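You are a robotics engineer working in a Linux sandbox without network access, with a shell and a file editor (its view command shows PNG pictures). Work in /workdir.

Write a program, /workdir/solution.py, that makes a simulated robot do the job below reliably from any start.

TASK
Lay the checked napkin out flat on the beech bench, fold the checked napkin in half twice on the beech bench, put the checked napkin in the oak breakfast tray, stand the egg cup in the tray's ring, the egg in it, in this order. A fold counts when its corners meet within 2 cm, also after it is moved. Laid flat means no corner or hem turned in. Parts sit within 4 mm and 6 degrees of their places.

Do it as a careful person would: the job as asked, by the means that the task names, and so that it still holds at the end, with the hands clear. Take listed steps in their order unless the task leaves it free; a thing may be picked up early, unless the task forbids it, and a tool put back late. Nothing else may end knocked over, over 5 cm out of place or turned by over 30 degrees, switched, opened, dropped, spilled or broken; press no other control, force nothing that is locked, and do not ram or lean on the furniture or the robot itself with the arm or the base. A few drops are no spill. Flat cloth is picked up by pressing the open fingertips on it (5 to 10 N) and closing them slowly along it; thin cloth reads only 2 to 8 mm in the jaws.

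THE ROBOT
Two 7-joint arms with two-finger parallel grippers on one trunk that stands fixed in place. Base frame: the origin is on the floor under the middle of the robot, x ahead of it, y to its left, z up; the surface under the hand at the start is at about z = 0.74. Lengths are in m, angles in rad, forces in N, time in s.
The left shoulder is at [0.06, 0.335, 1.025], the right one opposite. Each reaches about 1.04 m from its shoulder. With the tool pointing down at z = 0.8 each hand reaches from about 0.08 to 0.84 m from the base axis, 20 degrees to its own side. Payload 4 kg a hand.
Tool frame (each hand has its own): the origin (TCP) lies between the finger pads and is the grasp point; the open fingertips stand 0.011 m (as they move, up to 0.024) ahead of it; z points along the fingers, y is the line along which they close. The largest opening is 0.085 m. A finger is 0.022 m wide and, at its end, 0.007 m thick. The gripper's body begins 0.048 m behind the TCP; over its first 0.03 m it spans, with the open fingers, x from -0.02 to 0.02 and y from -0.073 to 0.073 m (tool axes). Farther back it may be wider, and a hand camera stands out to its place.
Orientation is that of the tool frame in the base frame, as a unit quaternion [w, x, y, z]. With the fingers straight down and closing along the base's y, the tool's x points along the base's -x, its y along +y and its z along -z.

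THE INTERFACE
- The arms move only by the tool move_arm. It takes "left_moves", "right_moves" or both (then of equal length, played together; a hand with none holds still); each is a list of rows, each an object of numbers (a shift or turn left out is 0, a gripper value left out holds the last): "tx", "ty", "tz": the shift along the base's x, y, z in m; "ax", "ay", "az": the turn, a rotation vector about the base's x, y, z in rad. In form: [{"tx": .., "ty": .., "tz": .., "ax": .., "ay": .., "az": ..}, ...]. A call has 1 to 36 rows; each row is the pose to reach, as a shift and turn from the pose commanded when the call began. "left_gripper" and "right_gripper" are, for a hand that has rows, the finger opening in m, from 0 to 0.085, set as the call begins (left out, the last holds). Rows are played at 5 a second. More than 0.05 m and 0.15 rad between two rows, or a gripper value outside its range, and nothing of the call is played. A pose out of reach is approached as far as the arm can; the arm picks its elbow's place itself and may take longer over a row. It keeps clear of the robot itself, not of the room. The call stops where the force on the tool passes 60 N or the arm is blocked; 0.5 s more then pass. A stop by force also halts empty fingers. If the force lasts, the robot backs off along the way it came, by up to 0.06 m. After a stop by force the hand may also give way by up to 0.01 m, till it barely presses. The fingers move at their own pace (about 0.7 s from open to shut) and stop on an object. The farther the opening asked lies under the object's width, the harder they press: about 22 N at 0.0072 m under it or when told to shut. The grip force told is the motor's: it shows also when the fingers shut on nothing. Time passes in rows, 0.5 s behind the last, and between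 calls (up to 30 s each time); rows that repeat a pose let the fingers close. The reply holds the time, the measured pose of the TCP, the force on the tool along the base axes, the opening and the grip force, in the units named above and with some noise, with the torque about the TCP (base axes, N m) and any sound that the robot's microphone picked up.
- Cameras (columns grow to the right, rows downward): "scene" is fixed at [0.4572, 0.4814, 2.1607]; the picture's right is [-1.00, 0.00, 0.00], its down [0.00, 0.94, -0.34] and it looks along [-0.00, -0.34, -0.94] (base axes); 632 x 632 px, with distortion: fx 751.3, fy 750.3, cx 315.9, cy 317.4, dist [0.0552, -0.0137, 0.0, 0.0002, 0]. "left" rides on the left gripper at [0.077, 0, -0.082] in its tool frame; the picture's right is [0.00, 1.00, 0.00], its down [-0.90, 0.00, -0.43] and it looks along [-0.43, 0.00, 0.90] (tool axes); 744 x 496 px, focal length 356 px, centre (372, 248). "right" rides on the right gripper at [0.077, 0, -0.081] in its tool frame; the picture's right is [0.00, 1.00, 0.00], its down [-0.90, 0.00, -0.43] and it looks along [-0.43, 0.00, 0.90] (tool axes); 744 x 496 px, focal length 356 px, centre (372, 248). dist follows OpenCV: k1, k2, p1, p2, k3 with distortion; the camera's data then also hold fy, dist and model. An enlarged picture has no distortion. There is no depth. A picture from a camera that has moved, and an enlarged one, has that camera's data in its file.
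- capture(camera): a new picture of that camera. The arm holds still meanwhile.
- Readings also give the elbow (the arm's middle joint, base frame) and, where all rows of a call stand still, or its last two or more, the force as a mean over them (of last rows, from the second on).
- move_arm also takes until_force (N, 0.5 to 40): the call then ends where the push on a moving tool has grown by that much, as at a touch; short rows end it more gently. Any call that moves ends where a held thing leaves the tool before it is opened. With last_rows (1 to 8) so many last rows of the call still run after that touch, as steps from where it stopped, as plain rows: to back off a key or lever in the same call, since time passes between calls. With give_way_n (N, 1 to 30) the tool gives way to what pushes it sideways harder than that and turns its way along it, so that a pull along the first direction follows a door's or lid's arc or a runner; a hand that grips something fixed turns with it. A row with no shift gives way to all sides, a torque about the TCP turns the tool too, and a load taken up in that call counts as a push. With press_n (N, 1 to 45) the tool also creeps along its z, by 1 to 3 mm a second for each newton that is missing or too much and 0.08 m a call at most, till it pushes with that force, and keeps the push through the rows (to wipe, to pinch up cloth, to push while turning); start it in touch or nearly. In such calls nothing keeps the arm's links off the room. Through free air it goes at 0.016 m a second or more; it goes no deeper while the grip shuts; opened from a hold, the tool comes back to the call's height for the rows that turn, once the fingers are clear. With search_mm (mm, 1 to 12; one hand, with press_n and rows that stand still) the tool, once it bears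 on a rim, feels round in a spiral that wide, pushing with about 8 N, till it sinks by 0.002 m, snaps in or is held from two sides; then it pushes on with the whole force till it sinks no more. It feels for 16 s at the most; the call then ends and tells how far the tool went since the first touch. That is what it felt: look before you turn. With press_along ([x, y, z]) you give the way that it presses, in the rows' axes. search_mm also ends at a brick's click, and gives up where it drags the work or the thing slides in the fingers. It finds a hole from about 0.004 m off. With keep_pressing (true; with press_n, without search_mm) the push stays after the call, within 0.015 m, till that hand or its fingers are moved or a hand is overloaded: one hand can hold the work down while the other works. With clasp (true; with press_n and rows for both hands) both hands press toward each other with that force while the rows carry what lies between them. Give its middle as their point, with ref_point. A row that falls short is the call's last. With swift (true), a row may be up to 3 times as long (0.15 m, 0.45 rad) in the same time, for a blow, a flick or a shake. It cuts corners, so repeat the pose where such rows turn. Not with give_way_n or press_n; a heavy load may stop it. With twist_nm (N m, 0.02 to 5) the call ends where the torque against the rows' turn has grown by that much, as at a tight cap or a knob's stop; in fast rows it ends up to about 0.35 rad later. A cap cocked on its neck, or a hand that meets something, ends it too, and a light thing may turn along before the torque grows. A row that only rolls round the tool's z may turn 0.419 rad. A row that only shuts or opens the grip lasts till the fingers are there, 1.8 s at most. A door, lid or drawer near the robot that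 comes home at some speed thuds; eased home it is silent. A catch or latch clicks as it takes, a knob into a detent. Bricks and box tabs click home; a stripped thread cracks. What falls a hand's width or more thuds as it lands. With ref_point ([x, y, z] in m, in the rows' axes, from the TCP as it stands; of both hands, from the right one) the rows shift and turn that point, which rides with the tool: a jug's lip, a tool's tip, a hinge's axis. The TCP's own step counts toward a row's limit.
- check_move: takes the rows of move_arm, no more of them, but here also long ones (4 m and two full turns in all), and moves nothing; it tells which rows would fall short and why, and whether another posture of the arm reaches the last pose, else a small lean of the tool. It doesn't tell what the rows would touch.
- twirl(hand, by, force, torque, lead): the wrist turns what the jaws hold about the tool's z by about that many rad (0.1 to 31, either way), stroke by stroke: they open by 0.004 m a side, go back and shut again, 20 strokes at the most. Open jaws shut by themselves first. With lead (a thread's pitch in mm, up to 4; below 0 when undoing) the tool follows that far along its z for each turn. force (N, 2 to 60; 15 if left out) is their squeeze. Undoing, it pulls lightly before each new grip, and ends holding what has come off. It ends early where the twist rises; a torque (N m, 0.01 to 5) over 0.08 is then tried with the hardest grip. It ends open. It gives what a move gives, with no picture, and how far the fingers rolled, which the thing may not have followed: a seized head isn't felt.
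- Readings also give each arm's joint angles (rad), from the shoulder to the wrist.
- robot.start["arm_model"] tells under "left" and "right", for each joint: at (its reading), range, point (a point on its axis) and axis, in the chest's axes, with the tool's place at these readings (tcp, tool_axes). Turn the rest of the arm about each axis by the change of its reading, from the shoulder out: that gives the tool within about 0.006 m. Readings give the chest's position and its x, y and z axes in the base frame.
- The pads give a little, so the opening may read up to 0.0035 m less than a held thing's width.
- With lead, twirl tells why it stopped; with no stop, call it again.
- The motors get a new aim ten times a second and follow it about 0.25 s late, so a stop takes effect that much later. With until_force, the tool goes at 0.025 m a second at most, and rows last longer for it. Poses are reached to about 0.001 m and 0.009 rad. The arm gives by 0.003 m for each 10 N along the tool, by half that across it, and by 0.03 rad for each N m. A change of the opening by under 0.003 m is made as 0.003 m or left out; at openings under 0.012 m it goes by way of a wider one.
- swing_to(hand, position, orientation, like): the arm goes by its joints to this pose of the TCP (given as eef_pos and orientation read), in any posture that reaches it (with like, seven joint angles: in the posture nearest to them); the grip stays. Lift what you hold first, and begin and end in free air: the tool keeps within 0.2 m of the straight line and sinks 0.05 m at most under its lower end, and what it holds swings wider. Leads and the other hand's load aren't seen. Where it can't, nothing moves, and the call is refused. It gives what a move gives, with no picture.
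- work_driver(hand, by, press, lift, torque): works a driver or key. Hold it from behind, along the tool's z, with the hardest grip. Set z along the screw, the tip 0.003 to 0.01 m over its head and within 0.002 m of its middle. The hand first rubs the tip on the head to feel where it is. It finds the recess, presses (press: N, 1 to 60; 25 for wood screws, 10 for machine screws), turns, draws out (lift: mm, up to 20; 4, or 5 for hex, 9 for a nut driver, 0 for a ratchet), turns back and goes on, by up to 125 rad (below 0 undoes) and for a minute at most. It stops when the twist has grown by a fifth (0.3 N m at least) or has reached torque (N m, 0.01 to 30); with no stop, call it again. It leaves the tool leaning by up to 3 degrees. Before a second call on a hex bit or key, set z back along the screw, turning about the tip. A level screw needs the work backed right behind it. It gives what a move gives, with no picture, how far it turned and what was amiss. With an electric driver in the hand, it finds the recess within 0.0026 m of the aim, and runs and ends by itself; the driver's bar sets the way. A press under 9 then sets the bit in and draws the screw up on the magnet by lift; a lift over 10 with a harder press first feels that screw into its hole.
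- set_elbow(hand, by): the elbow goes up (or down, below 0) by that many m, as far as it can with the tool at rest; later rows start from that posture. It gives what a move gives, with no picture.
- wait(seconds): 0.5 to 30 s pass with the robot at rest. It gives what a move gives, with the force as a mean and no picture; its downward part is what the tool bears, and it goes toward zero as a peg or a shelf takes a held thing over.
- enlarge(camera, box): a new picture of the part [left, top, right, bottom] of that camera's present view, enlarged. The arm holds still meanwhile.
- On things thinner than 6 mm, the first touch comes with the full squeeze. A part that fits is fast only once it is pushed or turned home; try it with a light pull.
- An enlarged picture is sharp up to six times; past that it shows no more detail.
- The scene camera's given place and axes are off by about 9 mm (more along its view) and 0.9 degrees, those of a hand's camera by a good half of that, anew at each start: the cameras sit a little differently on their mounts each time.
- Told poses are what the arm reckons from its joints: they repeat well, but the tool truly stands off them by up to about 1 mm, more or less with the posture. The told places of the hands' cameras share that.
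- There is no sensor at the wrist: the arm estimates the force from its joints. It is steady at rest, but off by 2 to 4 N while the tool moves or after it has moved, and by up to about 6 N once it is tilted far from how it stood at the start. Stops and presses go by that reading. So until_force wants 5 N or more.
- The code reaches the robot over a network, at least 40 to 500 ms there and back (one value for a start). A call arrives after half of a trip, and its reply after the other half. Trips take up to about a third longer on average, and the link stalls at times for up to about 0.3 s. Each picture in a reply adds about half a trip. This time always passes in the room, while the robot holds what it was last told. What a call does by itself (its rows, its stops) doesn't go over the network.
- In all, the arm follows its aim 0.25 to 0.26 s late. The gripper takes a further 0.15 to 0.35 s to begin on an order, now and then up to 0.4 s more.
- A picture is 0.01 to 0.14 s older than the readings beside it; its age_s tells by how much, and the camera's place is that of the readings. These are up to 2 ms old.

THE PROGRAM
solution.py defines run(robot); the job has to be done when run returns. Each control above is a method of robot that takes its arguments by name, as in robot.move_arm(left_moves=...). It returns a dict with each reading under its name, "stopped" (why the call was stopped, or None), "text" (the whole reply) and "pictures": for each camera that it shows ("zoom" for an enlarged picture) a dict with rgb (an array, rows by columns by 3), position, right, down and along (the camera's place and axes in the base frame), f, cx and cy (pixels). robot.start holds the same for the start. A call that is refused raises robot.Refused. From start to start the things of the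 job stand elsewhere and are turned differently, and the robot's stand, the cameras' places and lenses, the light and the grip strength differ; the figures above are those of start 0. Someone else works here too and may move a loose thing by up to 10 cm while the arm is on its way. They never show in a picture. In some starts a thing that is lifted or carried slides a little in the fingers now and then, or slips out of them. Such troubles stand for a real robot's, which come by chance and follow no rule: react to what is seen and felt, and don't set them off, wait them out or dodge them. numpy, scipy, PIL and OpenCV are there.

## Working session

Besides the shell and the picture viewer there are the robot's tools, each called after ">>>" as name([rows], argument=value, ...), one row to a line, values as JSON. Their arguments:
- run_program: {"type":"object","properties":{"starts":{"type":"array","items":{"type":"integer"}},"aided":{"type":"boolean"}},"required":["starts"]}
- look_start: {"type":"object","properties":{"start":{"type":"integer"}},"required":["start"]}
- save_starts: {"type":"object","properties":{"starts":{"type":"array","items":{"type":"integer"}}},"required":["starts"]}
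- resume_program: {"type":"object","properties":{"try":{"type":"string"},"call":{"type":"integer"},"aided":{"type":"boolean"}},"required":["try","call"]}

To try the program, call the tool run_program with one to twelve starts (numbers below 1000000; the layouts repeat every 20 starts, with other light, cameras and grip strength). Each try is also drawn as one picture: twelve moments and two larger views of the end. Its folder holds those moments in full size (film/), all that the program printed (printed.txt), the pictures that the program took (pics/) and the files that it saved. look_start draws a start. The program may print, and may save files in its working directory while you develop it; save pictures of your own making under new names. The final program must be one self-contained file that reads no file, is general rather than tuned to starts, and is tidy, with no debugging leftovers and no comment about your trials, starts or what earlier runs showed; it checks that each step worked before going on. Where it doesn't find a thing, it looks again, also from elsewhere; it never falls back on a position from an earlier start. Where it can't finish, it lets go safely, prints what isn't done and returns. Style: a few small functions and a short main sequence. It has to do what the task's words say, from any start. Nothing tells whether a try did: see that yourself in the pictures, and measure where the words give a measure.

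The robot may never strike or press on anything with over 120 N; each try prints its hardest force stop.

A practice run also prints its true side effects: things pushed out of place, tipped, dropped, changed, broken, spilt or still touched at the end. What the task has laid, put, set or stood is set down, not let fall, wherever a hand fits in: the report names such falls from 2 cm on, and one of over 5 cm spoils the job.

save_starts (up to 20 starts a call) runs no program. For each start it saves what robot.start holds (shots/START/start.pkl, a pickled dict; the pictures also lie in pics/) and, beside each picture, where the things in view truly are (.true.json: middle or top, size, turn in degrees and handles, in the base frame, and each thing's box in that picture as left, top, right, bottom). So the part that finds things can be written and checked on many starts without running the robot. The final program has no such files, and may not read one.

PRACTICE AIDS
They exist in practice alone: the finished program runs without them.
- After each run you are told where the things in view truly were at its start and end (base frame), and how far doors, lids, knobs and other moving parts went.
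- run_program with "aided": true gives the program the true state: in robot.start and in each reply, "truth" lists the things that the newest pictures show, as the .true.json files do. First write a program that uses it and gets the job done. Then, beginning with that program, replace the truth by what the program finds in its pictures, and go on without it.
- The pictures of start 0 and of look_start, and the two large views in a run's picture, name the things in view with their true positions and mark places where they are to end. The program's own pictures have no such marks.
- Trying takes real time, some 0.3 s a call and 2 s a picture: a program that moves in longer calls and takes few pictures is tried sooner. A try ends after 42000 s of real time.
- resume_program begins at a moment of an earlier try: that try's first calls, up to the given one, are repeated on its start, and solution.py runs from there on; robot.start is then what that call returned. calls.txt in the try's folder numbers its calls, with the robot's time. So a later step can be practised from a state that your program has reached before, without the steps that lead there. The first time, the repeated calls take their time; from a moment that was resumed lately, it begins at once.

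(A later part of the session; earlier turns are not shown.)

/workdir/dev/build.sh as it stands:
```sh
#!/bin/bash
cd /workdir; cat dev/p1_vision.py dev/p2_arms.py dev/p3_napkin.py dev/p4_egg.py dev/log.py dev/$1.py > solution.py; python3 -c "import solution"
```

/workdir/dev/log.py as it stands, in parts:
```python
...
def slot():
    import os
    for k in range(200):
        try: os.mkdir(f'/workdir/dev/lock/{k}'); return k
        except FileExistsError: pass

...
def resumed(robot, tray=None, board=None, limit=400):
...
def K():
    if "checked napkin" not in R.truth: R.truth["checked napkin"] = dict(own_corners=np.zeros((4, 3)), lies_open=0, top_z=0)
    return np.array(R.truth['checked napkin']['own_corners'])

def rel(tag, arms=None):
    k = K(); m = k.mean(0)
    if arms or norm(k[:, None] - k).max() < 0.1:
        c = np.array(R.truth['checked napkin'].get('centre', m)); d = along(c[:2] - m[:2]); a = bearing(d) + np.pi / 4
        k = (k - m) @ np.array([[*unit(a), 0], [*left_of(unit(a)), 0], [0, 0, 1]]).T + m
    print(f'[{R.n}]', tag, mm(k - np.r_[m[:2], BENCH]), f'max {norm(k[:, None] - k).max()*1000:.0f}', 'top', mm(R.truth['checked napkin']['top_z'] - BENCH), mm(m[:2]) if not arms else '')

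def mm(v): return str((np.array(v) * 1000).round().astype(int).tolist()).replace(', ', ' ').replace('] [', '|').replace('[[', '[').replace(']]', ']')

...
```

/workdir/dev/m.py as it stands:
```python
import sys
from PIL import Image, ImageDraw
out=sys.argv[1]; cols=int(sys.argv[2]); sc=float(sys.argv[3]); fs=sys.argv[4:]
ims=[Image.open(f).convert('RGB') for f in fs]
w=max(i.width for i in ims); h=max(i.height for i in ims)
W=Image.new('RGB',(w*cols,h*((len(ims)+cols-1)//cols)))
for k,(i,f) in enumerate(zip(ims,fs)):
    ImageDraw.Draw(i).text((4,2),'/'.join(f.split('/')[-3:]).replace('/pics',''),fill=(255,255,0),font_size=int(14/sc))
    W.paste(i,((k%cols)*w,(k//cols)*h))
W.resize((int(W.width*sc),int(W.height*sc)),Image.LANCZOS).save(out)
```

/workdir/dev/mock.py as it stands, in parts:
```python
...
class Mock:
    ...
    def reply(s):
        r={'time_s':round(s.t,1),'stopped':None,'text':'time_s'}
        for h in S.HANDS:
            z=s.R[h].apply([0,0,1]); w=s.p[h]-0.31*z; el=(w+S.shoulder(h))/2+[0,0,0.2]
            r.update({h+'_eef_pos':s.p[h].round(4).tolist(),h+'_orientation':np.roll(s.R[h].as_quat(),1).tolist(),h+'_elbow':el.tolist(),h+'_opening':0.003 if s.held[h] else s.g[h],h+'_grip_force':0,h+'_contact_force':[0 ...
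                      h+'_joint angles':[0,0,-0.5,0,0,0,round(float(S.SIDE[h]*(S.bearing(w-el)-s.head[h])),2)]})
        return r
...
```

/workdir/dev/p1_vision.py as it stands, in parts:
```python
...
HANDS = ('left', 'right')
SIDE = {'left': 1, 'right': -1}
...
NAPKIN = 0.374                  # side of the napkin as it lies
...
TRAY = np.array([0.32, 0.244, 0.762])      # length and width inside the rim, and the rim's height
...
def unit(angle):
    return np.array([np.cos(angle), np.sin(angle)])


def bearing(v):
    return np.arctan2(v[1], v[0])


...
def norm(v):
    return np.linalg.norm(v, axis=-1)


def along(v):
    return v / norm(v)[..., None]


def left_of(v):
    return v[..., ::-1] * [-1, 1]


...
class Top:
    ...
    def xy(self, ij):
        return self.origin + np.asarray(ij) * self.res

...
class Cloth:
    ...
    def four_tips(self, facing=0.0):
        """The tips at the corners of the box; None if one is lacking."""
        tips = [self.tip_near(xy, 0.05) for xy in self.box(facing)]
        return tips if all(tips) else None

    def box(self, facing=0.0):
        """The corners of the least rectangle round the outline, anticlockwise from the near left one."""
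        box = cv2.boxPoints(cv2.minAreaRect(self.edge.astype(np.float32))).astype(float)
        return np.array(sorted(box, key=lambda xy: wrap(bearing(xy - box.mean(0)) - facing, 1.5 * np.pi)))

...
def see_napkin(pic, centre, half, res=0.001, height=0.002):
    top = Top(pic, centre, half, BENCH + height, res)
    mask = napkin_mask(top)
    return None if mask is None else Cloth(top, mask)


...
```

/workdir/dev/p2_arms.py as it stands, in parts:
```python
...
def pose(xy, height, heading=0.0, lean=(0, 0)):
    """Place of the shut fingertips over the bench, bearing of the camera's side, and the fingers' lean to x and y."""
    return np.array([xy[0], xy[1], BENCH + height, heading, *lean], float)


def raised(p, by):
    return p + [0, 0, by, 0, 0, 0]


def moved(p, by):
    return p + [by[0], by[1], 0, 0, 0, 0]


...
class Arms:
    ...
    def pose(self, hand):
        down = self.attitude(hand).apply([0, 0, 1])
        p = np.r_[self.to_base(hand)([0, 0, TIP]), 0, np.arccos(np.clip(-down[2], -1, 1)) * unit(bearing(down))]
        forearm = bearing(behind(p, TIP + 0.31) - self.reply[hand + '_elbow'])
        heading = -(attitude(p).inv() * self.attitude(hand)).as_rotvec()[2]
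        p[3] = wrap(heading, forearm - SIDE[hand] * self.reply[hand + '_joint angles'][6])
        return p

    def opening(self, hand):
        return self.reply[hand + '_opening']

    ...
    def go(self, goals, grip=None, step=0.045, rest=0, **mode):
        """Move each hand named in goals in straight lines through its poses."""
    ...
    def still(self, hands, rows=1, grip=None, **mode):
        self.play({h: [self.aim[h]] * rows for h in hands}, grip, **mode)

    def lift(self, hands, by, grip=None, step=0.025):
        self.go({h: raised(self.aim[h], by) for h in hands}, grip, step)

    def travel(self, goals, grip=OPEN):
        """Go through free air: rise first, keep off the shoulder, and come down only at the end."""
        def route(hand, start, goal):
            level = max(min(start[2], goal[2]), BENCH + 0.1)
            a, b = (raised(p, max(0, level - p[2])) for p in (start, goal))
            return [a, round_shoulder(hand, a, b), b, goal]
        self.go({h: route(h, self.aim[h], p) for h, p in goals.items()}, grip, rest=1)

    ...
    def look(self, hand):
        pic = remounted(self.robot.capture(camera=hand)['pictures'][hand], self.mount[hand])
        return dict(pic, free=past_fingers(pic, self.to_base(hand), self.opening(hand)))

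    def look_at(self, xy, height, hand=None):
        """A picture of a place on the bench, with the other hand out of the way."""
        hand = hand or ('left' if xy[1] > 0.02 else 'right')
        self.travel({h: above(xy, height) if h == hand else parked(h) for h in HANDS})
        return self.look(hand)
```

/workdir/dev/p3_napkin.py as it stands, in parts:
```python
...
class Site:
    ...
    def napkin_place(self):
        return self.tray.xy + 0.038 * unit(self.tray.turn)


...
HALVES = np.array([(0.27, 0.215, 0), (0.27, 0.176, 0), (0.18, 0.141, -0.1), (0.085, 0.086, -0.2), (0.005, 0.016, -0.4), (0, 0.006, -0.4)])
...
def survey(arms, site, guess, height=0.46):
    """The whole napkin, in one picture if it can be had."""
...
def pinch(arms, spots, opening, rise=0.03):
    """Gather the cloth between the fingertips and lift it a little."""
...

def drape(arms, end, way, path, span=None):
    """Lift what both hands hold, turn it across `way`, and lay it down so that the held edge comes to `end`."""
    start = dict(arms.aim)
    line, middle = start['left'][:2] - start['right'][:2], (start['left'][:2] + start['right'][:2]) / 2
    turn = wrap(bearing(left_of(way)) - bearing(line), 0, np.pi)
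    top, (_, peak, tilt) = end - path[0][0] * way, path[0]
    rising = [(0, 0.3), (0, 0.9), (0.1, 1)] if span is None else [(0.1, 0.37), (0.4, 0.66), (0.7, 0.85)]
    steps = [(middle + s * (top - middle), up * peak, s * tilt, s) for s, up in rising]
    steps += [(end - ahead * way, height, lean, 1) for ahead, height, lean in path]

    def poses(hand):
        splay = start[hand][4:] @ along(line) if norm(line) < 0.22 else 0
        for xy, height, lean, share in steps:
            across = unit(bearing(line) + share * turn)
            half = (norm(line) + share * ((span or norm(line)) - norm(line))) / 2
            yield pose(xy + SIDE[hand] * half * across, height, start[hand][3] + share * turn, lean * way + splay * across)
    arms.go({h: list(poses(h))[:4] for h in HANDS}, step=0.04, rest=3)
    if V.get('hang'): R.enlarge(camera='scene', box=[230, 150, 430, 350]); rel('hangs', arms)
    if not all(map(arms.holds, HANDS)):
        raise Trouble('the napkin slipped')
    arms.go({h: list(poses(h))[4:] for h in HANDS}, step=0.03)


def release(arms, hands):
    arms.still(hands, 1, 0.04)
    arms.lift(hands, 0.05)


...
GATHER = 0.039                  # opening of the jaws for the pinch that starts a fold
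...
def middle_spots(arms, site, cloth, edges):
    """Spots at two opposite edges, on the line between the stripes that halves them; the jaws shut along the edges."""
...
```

View /tmp/a.png

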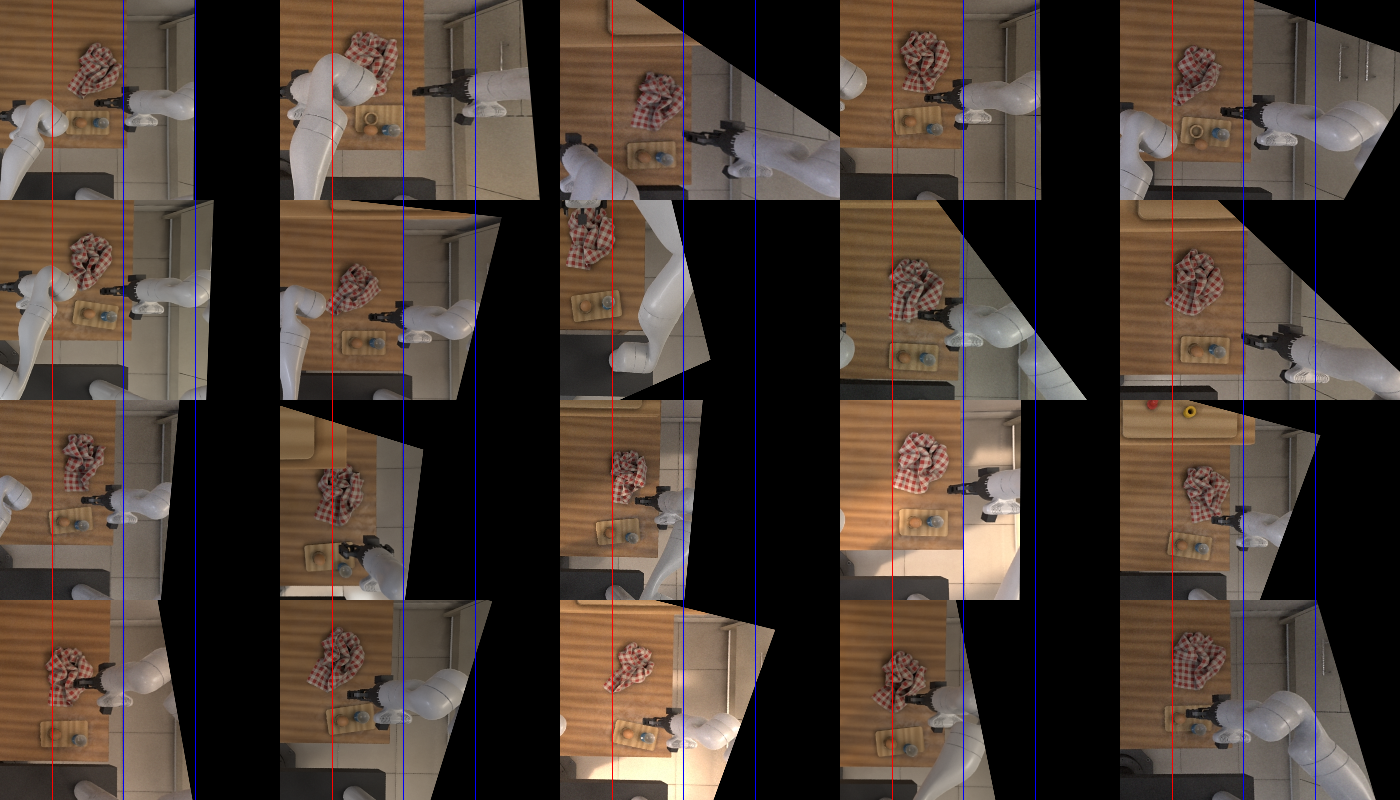

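```bash
cd /workdir; cat > dev/x28.py <<'E'

def run(robot):
    arms, site = resumed(robot); v = slot()
    edge = round((site.tray.xy[1] - 0.02) / 0.05) * 0.05 + 0.02 - 0.845
    if norm(K()[0] - K()[3]) > 0.1 and norm(K()[0] - K()[1]) > 0.1:
        cloth = survey(arms, site, site.middle)
        near_left, near_right, far_right, far_left = cloth.four_tips()
        pinch(arms, middle_spots(arms, site, cloth, {'left': (far_left, near_left), 'right': (near_right, far_right)}), GATHER)
        drape(arms, np.array([site.past_board + 0.045, edge - 0.025 + NAPKIN / 2]), unit(np.pi), HALVES)
        release(arms, HANDS)
    pic = arms.look_at(np.array([site.past_board + 0.12, edge + 0.16]), 0.36); rel('fold 1'); print(edge, mm(K()))
    k = K(); k = k[np.argsort(k[:, 1])]
    K1, K2 = k[:2].mean(0)[:2], k[2:].mean(0)[:2]
    b = along(K2 - K1); e = left_of(b)
    a, z = K1 + 0.0925 * e, K2 + 0.0925 * e
    head = bearing(-e)
    p = pose(a + (edge - 0.002 - a[1]) * b, 0.007, head, 1.0 * b); deep = edge - 0.002 - a[1]
    arms.travel({'right': raised(moved(p, -0.05 * b), 0.1)}, 0.06)
    arms.go({'right': [raised(moved(p, -0.05 * b), -0.012), raised(p, -0.012), p]}, step=0.02, rest=1); arms.look('right')
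    arms.still(['right'], 3, 0.0); arms.look('right'); print('clamp', mm(deep), arms.opening('right'), arms.reply['right_grip_force'])
    arms.travel({'left': pose(a + 0.3 * b + 0.16 * e, 0.2, -1.0, (0.35, -0.55))})
    path = [[(0.05, 0.05, 0.6), (0.11, 0.1, 0.2), (0.187, 0.135, -0.1), (0.26, 0.09, -0.4), (0.32, 0.035, -0.6), (0.345, 0.015, -0.6)],
            [(0.05, 0.045, 0.5), (0.11, 0.06, 0.0), (0.187, 0.06, -0.4), (0.26, 0.05, -0.6), (0.32, 0.03, -0.6), (0.345, 0.015, -0.6)]][v % 2]
    for u, h, lean in path:
        arms.go({'right': pose(a + u * b, h, head, lean * b)}, step=0.025, rest=1); arms.look('left')
    rel('down', arms)
    arms.still(['right'], 2, 0.012)
    arms.go({'right': [raised(moved(arms.aim['right'], s * b), up) for s, up in ((0.03, 0.012), (0.05, 0.06))]}, step=0.015)
    arms.look_at(a + 0.28 * b, 0.26); rel('fold 2')
E
rm -rf dev/lock; mkdir dev/lock; dev/build.sh x28
```

```text
(no output)
```

>>> resume_program(try="065_start100", call=100, aided=true)

```text
start 100: the program ran to its end; ended at 293 s after 43 calls; force stops 0; side effects: none; picture: runs/127_start100/film.png
truly, at the start (base frame, m): checked napkin middle [0.657, -0.38, 0.758], its own corners [[0.707, -0.352, 0.74], [0.75, -0.432, 0.742], [0.629, -0.442, 0.74], [0.566, -0.248, 0.741]], 27% lying open; beech bench top [0.685, 0.14, 0.74], turned -90.0 degrees; oak breakfast tray top [0.543, 0.32, 0.746], turned -90.0 degrees; egg cup middle [0.405, -0.386, 0.771], turned 0.0 degrees; boiled egg middle [0.405, -0.296, 0.777], turned 0.0 degrees; egg board middle [0.405, -0.341, 0.752], turned 0.0 degrees; oak breakfast tray middle [0.505, 0.32, 0.751], turned -90.0 degrees
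truly, at the end (base frame, m): checked napkin middle [0.588, -0.27, 0.742], its own corners [[0.674, -0.189, 0.75], [0.676, -0.177, 0.741], [0.678, -0.177, 0.742], [0.675, -0.184, 0.746]], 26% lying open; beech bench top [0.685, 0.14, 0.74], turned -90.0 degrees; oak breakfast tray top [0.543, 0.32, 0.746], turned -90.0 degrees; egg cup middle [0.405, -0.386, 0.771], turned 0.0 degrees; boiled egg middle [0.405, -0.296, 0.777], turned 0.0 degrees; egg board middle [0.405, -0.341, 0.752], turned 0.0 degrees; oak breakfast tray middle [0.505, 0.32, 0.751], turned -90.0 degrees
[5] t=227 seen 0.99 m0.84 [369 378 374 373] h0.80 | 1.0 [377 370 375 374] 0.745 [21] fold 1 [0 -184 -9|-2 186 1|1 186 2|1 -189 -4] max 375 top 6 [677 -363]
-0.5249999999999999 [677 -547 731|675 -177 741|678 -177 742|678 -552 736]
clamp 23 0.0019 31.8
[39] down [8 -2 15|-5 1 1|-5 3 1|1 -2 4] max 20 top 27 
[43] fold 2 [7 -2 10|-5 0 1|-5 2 2|2 -1 6] max 15 top 14 [676 -182]
```

```bash
cd /workdir; D=$(ls -d runs/* | tail -1); python3 dev/m.py /tmp/a.png 4 0.55 $(ls $D/pics/*.png | tail -10)
```

```text
(no output)
```

View /tmp/a.png

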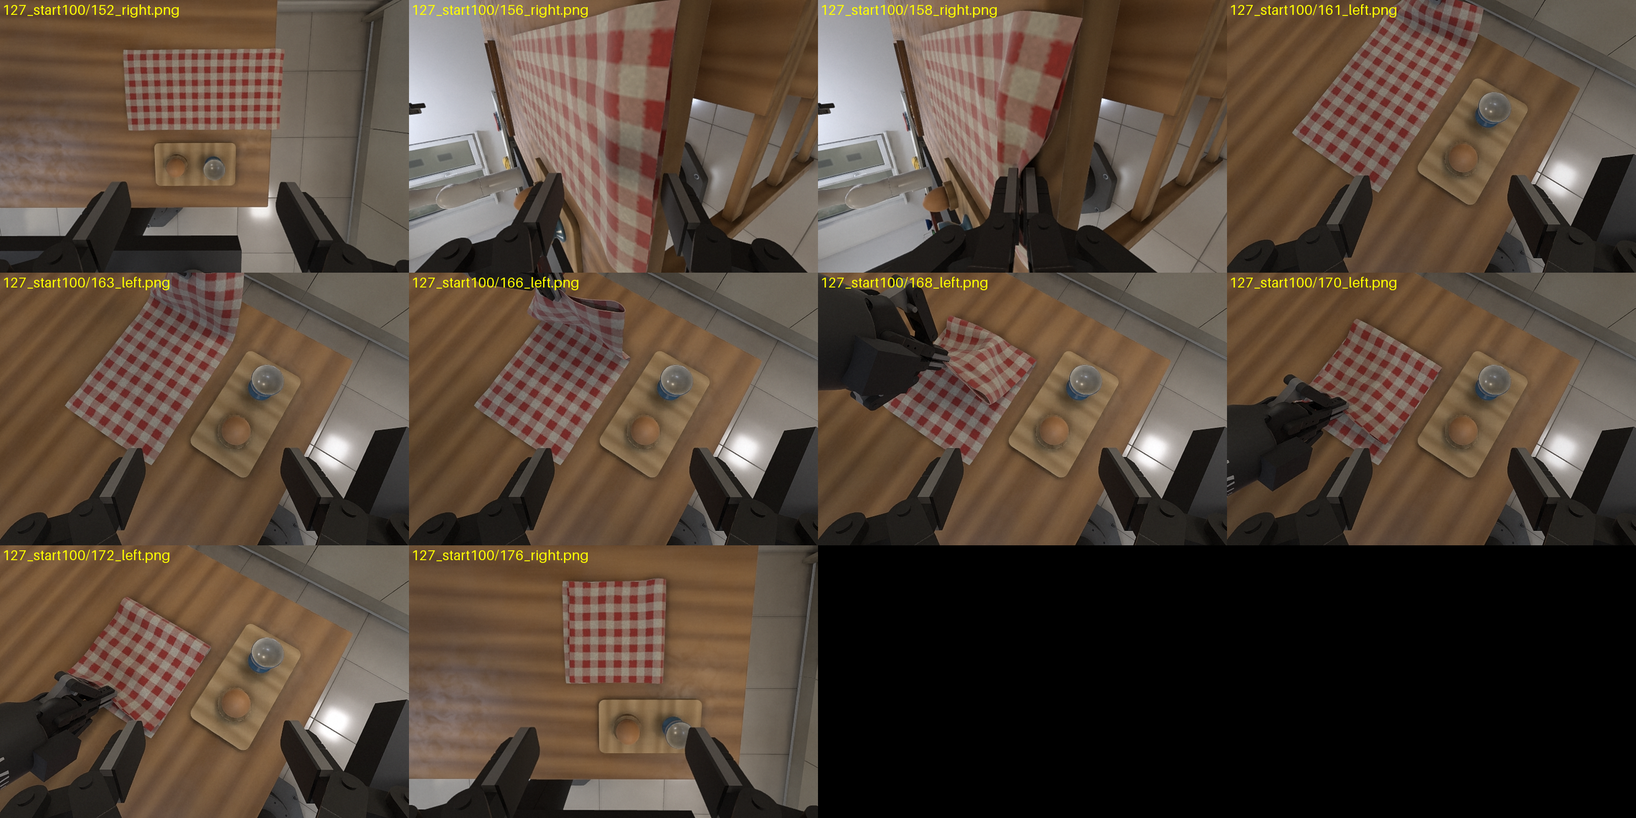

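```bash
cd /workdir; tail -2 runs/127_start100/calls.txt; cat > dev/x29.py <<'E'

def run(robot):
    arms, site = resumed(robot); v = slot()
    edge = round((site.tray.xy[1] - 0.02) / 0.05) * 0.05 + 0.02 - 0.845
    xy = np.array([site.past_board + 0.12, edge + 0.25])
    cloth = see_napkin(arms.look_at(xy, 0.26), xy, 0.2, height=0.005); rel('fold 2')
    nl, nr, fr, fl = cloth.box(); print(mm(cloth.box()))
    m, b = (nr + fr) / 2, np.array([0, 1.0])
    p = pose(m + 0.04 * b, 0.012, -np.pi / 2)
    arms.travel({'right': raised(p, 0.03)}, 0.06); arms.go({'right': raised(p, -0.006)}); arms.still(['right'], 3, press_n=5)
    arms.go({'right': moved(arms.aim['right'], (0, edge + 0.013 - p[1]))}, step=0.015, press_n=5)
    arms.lift(['right'], 0.06); arms.look('right'); rel('slid')
    p = pose((m[0], edge - 0.002), 0.009, 0, 1.0 * b)
    arms.travel({'right': raised(moved(p, -0.05 * b), 0.1)}, 0.06)
    arms.go({'right': [raised(moved(p, -0.05 * b), -0.012), raised(p, -0.012), p]}, step=0.02, rest=1); arms.look('right')
    arms.still(['right'], 3, 0.0); arms.look('right'); print('clamp', arms.opening('right'), arms.reply['right_grip_force'])
    goal = site.napkin_place() - 0.068 * b
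    lean = (1.3, 1.0)[v % 2]
    arms.go({'right': [pose(p[:2] - 0.02 * b, 0.06, 0, b), pose(p[:2] + 0.04 * b, 0.15, 0, b), pose(p[:2] + 0.15 * b, 0.24, 0, lean * b)]}, step=0.025, rest=2); arms.look('right'); rel('hangs', arms); print(mm(K() - arms.aim['right'][:3]))
    arms.travel({'left': pose(site.tray.xy + (-0.15, 0.2), 0.3, -0.3, (0.45, -0.3))})
    arms.go({'right': pose(goal + 0.15 * b, 0.22, 0, lean * b)}, step=0.03, rest=2); arms.look('left'); print(mm(K() - arms.aim['right'][:3]))
    for u, h, l in ((0.145, 0.165, lean), (0.1, 0.125, lean), (0.05, 0.075, 1.1), (0.012, 0.032, 0.9), (0, 0.018, 0.8)):
        arms.go({'right': pose(goal + u * b, h, 0, l * b)}, step=0.02, rest=1); arms.look('left')
    rel('down')
    arms.still(['right'], 2, 0.014)
    arms.go({'right': [raised(moved(arms.aim['right'], -s * b), up) for s, up in ((0.028, 0.016), (0.05, 0.06))]}, step=0.012)
    cloth = see_napkin(arms.look_at(site.napkin_place(), 0.26), site.napkin_place(), 0.2, height=0.01); rel('in tray'); print(mm(cloth.box() - site.napkin_place()))
E
rm -rf dev/lock; mkdir dev/lock; dev/build.sh x29
```

```text
142 293.0 s move_arm
143 293.1 s capture
```

>>> resume_program(try="127_start100", call=142, aided=true)

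```text
start 100: the program crashed; ended at 337 s after 29 calls; force stops 0; side effects: none; picture: runs/128_start100/film.png
truly, at the start (base frame, m): checked napkin middle [0.657, -0.38, 0.758], its own corners [[0.707, -0.352, 0.74], [0.75, -0.432, 0.742], [0.629, -0.442, 0.74], [0.566, -0.248, 0.741]], 27% lying open; beech bench top [0.685, 0.14, 0.74], turned -90.0 degrees; oak breakfast tray top [0.543, 0.32, 0.746], turned -90.0 degrees; egg cup middle [0.405, -0.386, 0.771], turned 0.0 degrees; boiled egg middle [0.405, -0.296, 0.777], turned 0.0 degrees; egg board middle [0.405, -0.341, 0.752], turned 0.0 degrees; oak breakfast tray middle [0.505, 0.32, 0.751], turned -90.0 degrees
truly, at the end (base frame, m): checked napkin middle [0.526, 0.388, 0.778], its own corners [[0.6, 0.431, 0.747], [0.538, 0.388, 0.747], [0.535, 0.397, 0.746], [0.563, 0.422, 0.747]], 12% lying open; beech bench top [0.685, 0.14, 0.74], turned -90.0 degrees; oak breakfast tray top [0.543, 0.32, 0.746], turned -90.0 degrees; boiled egg middle [0.405, -0.296, 0.777], turned 0.0 degrees; oak breakfast tray middle [0.505, 0.32, 0.751], turned -90.0 degrees
[6] fold 2 [7 -2 10|-5 0 1|-5 2 2|2 -1 6] max 15 top 14 [676 -182]
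[489 -176|489 -365|682 -365|682 -176]
[12] slid [25 5 8|-18 -4 1|-18 -2 2|11 0 4] max 45 top 14 [692 -354]
clamp 0.0012 32.0
[19] hangs [-13 -6 62|11 4 22|5 2 22|-3 -1 50] max 48 top 241 
[31 0 -178|8 -13 -218|14 -10 -218|21 -6 -190]
[25 6 -183|2 -17 -213|0 -11 -213|17 5 -194]
  [29] ['go'] stopped in row 4 (right hand): the held thing left the tool; the comma []
Traceback (most recent call last):
  File "solution.py", line 1197, in run
    arms.go({'right': pose(goal + u * b, h, 0, l * b)}, step=0.02, rest=1); arms.look('left')
    ~~~~~~~^^^^^^^^^^^^^^^^^^^^^^^^^^^^^^^^^^^^^^^^^^^^^^^^^^^^^^^^^^^^^^^
  File "solution.py", line 496, in go
    self.play({h: np.stack([np.interp(times, marks, k) for k in way.T], 1) for h, way in ways.items()}, grip, **mode)
    ~~~~~~~~~^^^^^^^^^^^^^^^^^^^^^^^^^^^^^^^^^^^^^^^^^^^^^^^^^^^^^^^^^^^^^^^^^^^^^^^^^^^^^^^^^^^^^^^^^^^^^^^^^^^^^^^^
  File "solution.py", line 482, in play
    raise Trouble(self.reply['stopped'])
<run_path>.Trouble: stopped in row 4 (right hand): the held thing left the tool; the commanded pose is now the measured one
```

```bash
cd /workdir; D=$(ls -d runs/* | tail -1); python3 dev/m.py /tmp/a.png 4 0.55 $(ls $D/pics/*.png | tail -12)
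```

```text
(no output)
```

View /tmp/a.png

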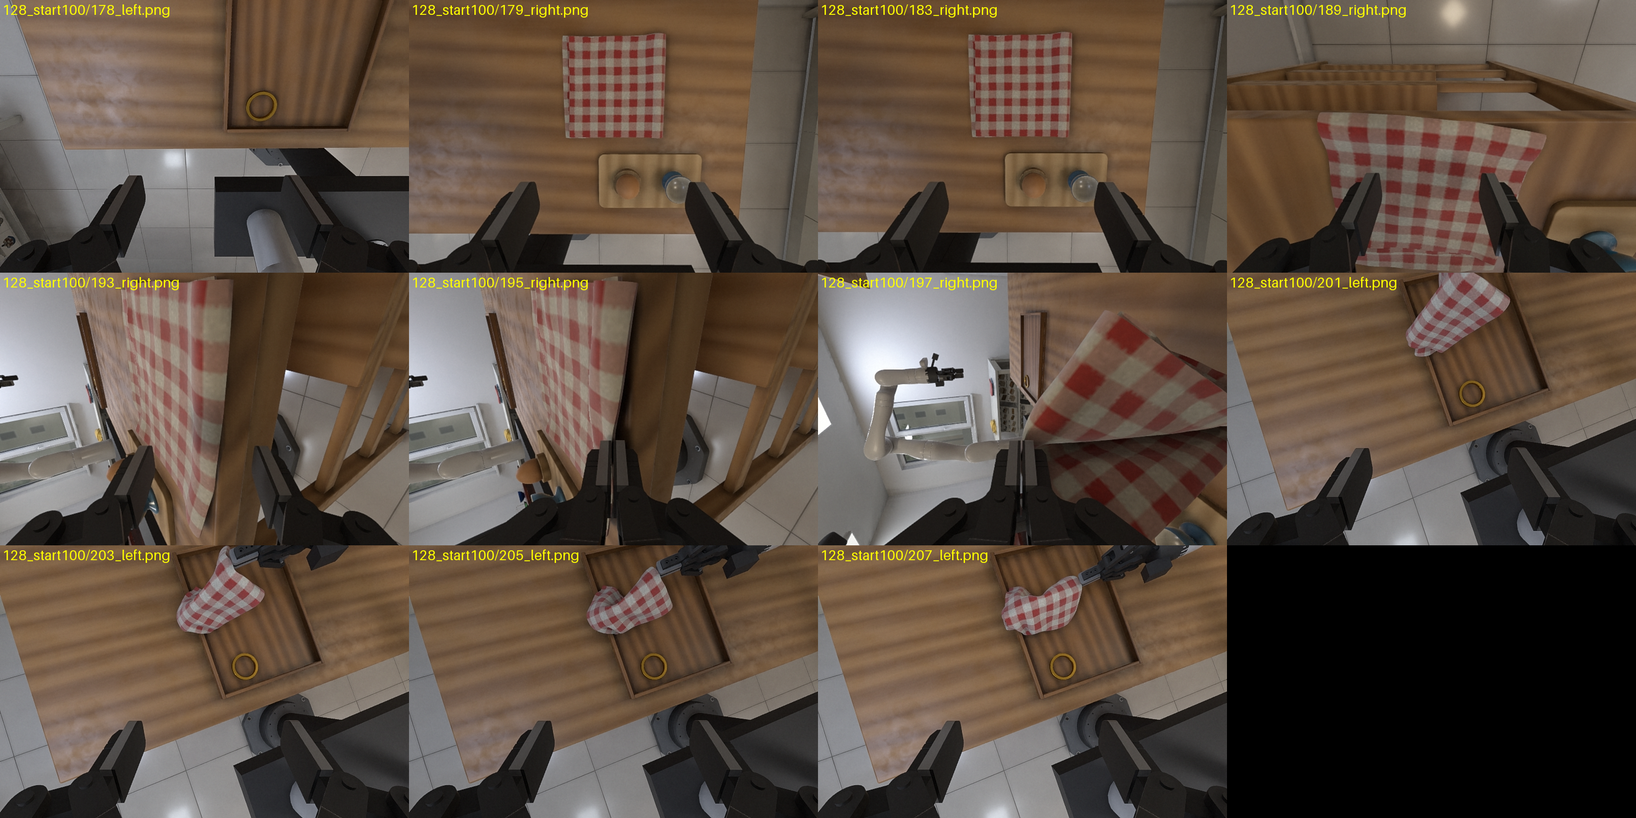

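```bash
cd /workdir; python3 - <<'E'
s=open('dev/p3_napkin.py').read()
s=s.replace("def drape(arms, end, way, path, span=None):","def drape(arms, end, way, path, span=None, ledge=0.0):")
s=s.replace("yield pose(xy + SIDE[hand] * half * across, height, start","yield pose(xy + SIDE[hand] * half * across, height + ledge * (hand == 'left'), start")
open('dev/p3_napkin.py','w').write(s)
E
cat > dev/x30.py <<'E'

def run(robot):
    arms, site = resumed(robot); v = slot()
    ex = unit(site.tray.turn); ey = left_of(ex); rim = site.napkin_place() - TRAY[1] / 2 * ey
    if norm(K()[0] - K()[3]) > 0.1 and norm(K()[0] - K()[1]) > 0.1:
        cloth = survey(arms, site, site.middle)
        near_left, near_right, far_right, far_left = cloth.four_tips()
        pinch(arms, middle_spots(arms, site, cloth, {'left': (far_left, near_left), 'right': (near_right, far_right)}), GATHER)
        drape(arms, rim + 0.08 * ex + (0.026 - NAPKIN / 2) * ey, ex, HALVES, ledge=0.022)
        release(arms, HANDS)
    pic = arms.look_at(rim - 0.12 * ey, 0.3); rel('fold 1'); print(mm(rim), mm(K()))
    k = K(); k = k[np.argsort(-k[:, 1])]
    K1, K2 = k[:2].mean(0)[:2], k[2:].mean(0)[:2]
    b = along(K2 - K1); e = left_of(b)
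    a, z = K1 + 0.0925 * e, K2 + 0.0925 * e
    head = bearing(e); over = (a - rim) @ ey
    p = pose(a + (over + 0.005) * b, 0.03, head, 1.0 * b)
    arms.travel({'left': raised(moved(p, -0.035 * b), 0.05)}, 0.04)
    arms.go({'left': moved(p, -0.035 * b)}, step=0.02, rest=1); arms.look('left')
    arms.go({'left': p}, step=0.015, rest=1); arms.look('left')
    arms.go({'left': raised(p, 0.005)}, 0.0, rest=2); arms.look('left'); print('clamp', mm(over), arms.opening('left'), arms.reply['left_grip_force'])
    arms.travel({'right': pose(a + 0.33 * b - 0.18 * e, 0.2, 0.8, (0.45, 0.4))})
    path = [(0.05, 0.065, 0.6), (0.11, 0.105, 0.3), (0.187, 0.135, 0.1), (0.26, 0.09, -0.1), (0.32, 0.035, -0.15), (0.352, 0.012, -0.15)]
    for u, h, lean in path:
        arms.go({'left': pose(a + u * b, h, head, lean * b)}, step=0.025, rest=1)
        if u > 0.25: arms.look('right')
    rel('down', arms)
    arms.still(['left'], 2, 0.012)
    arms.go({'left': [raised(moved(arms.aim['left'], s * b), up) for s, up in ((0.012, 0.008), (0.035, 0.02), (0.04, 0.06))]}, step=0.015)
    arms.look_at(a + 0.28 * b, 0.26); rel('fold 2')
E
rm -rf dev/lock; mkdir dev/lock; dev/build.sh x30
```

```text
(no output)
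```

>>> resume_program(try="065_start100", call=100, aided=true)

```text
start 100: the program ran to its end; ended at 290 s after 42 calls; force stops 0; side effects: none; picture: runs/129_start100/film.png
truly, at the start (base frame, m): checked napkin middle [0.657, -0.38, 0.758], its own corners [[0.707, -0.352, 0.74], [0.75, -0.432, 0.742], [0.629, -0.442, 0.74], [0.566, -0.248, 0.741]], 27% lying open; beech bench top [0.685, 0.14, 0.74], turned -90.0 degrees; oak breakfast tray top [0.543, 0.32, 0.746], turned -90.0 degrees; egg cup middle [0.405, -0.386, 0.771], turned 0.0 degrees; boiled egg middle [0.405, -0.296, 0.777], turned 0.0 degrees; egg board middle [0.405, -0.341, 0.752], turned 0.0 degrees; oak breakfast tray middle [0.505, 0.32, 0.751], turned -90.0 degrees
truly, at the end (base frame, m): checked napkin middle [0.538, 0.041, 0.744], its own corners [[0.449, -0.144, 0.746], [0.448, 0.217, 0.762], [0.448, 0.218, 0.759], [0.449, -0.144, 0.743]], 50% lying open; beech bench top [0.685, 0.14, 0.74], turned -90.0 degrees; oak breakfast tray top [0.543, 0.32, 0.746], turned -90.0 degrees; egg cup middle [0.405, -0.386, 0.771], turned 0.0 degrees; boiled egg middle [0.405, -0.296, 0.777], turned 0.0 degrees; oak breakfast tray middle [0.505, 0.32, 0.751], turned -90.0 degrees; egg board middle [0.405, -0.341, 0.752], turned 0.0 degrees
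[5] t=227 seen 0.99 m0.83 [369 378 375 372] h0.78 | 1.0 [377 370 375 374] 0.745 [21] fold 1 [1 -182 7|-1 182 17|-1 181 16|1 -182 3] max 364 top 26 [448 38]
[539 201] [449 -144 747|447 220 757|447 219 756|449 -144 743]
clamp 19 0.0 25.5
[38] down [-133 -122 6|133 122 22|134 122 19|-133 -122 3] max 362 top 26 
[42] fold 2 [1 -181 6|-1 180 22|-1 181 19|1 -181 3] max 362 top 26 [448 37]
```

```bash
cd /workdir; D=$(ls -d runs/* | tail -1); python3 dev/m.py /tmp/a.png 4 0.55 $(ls $D/pics/*.png | tail -8)
```

```text
(no output)
```

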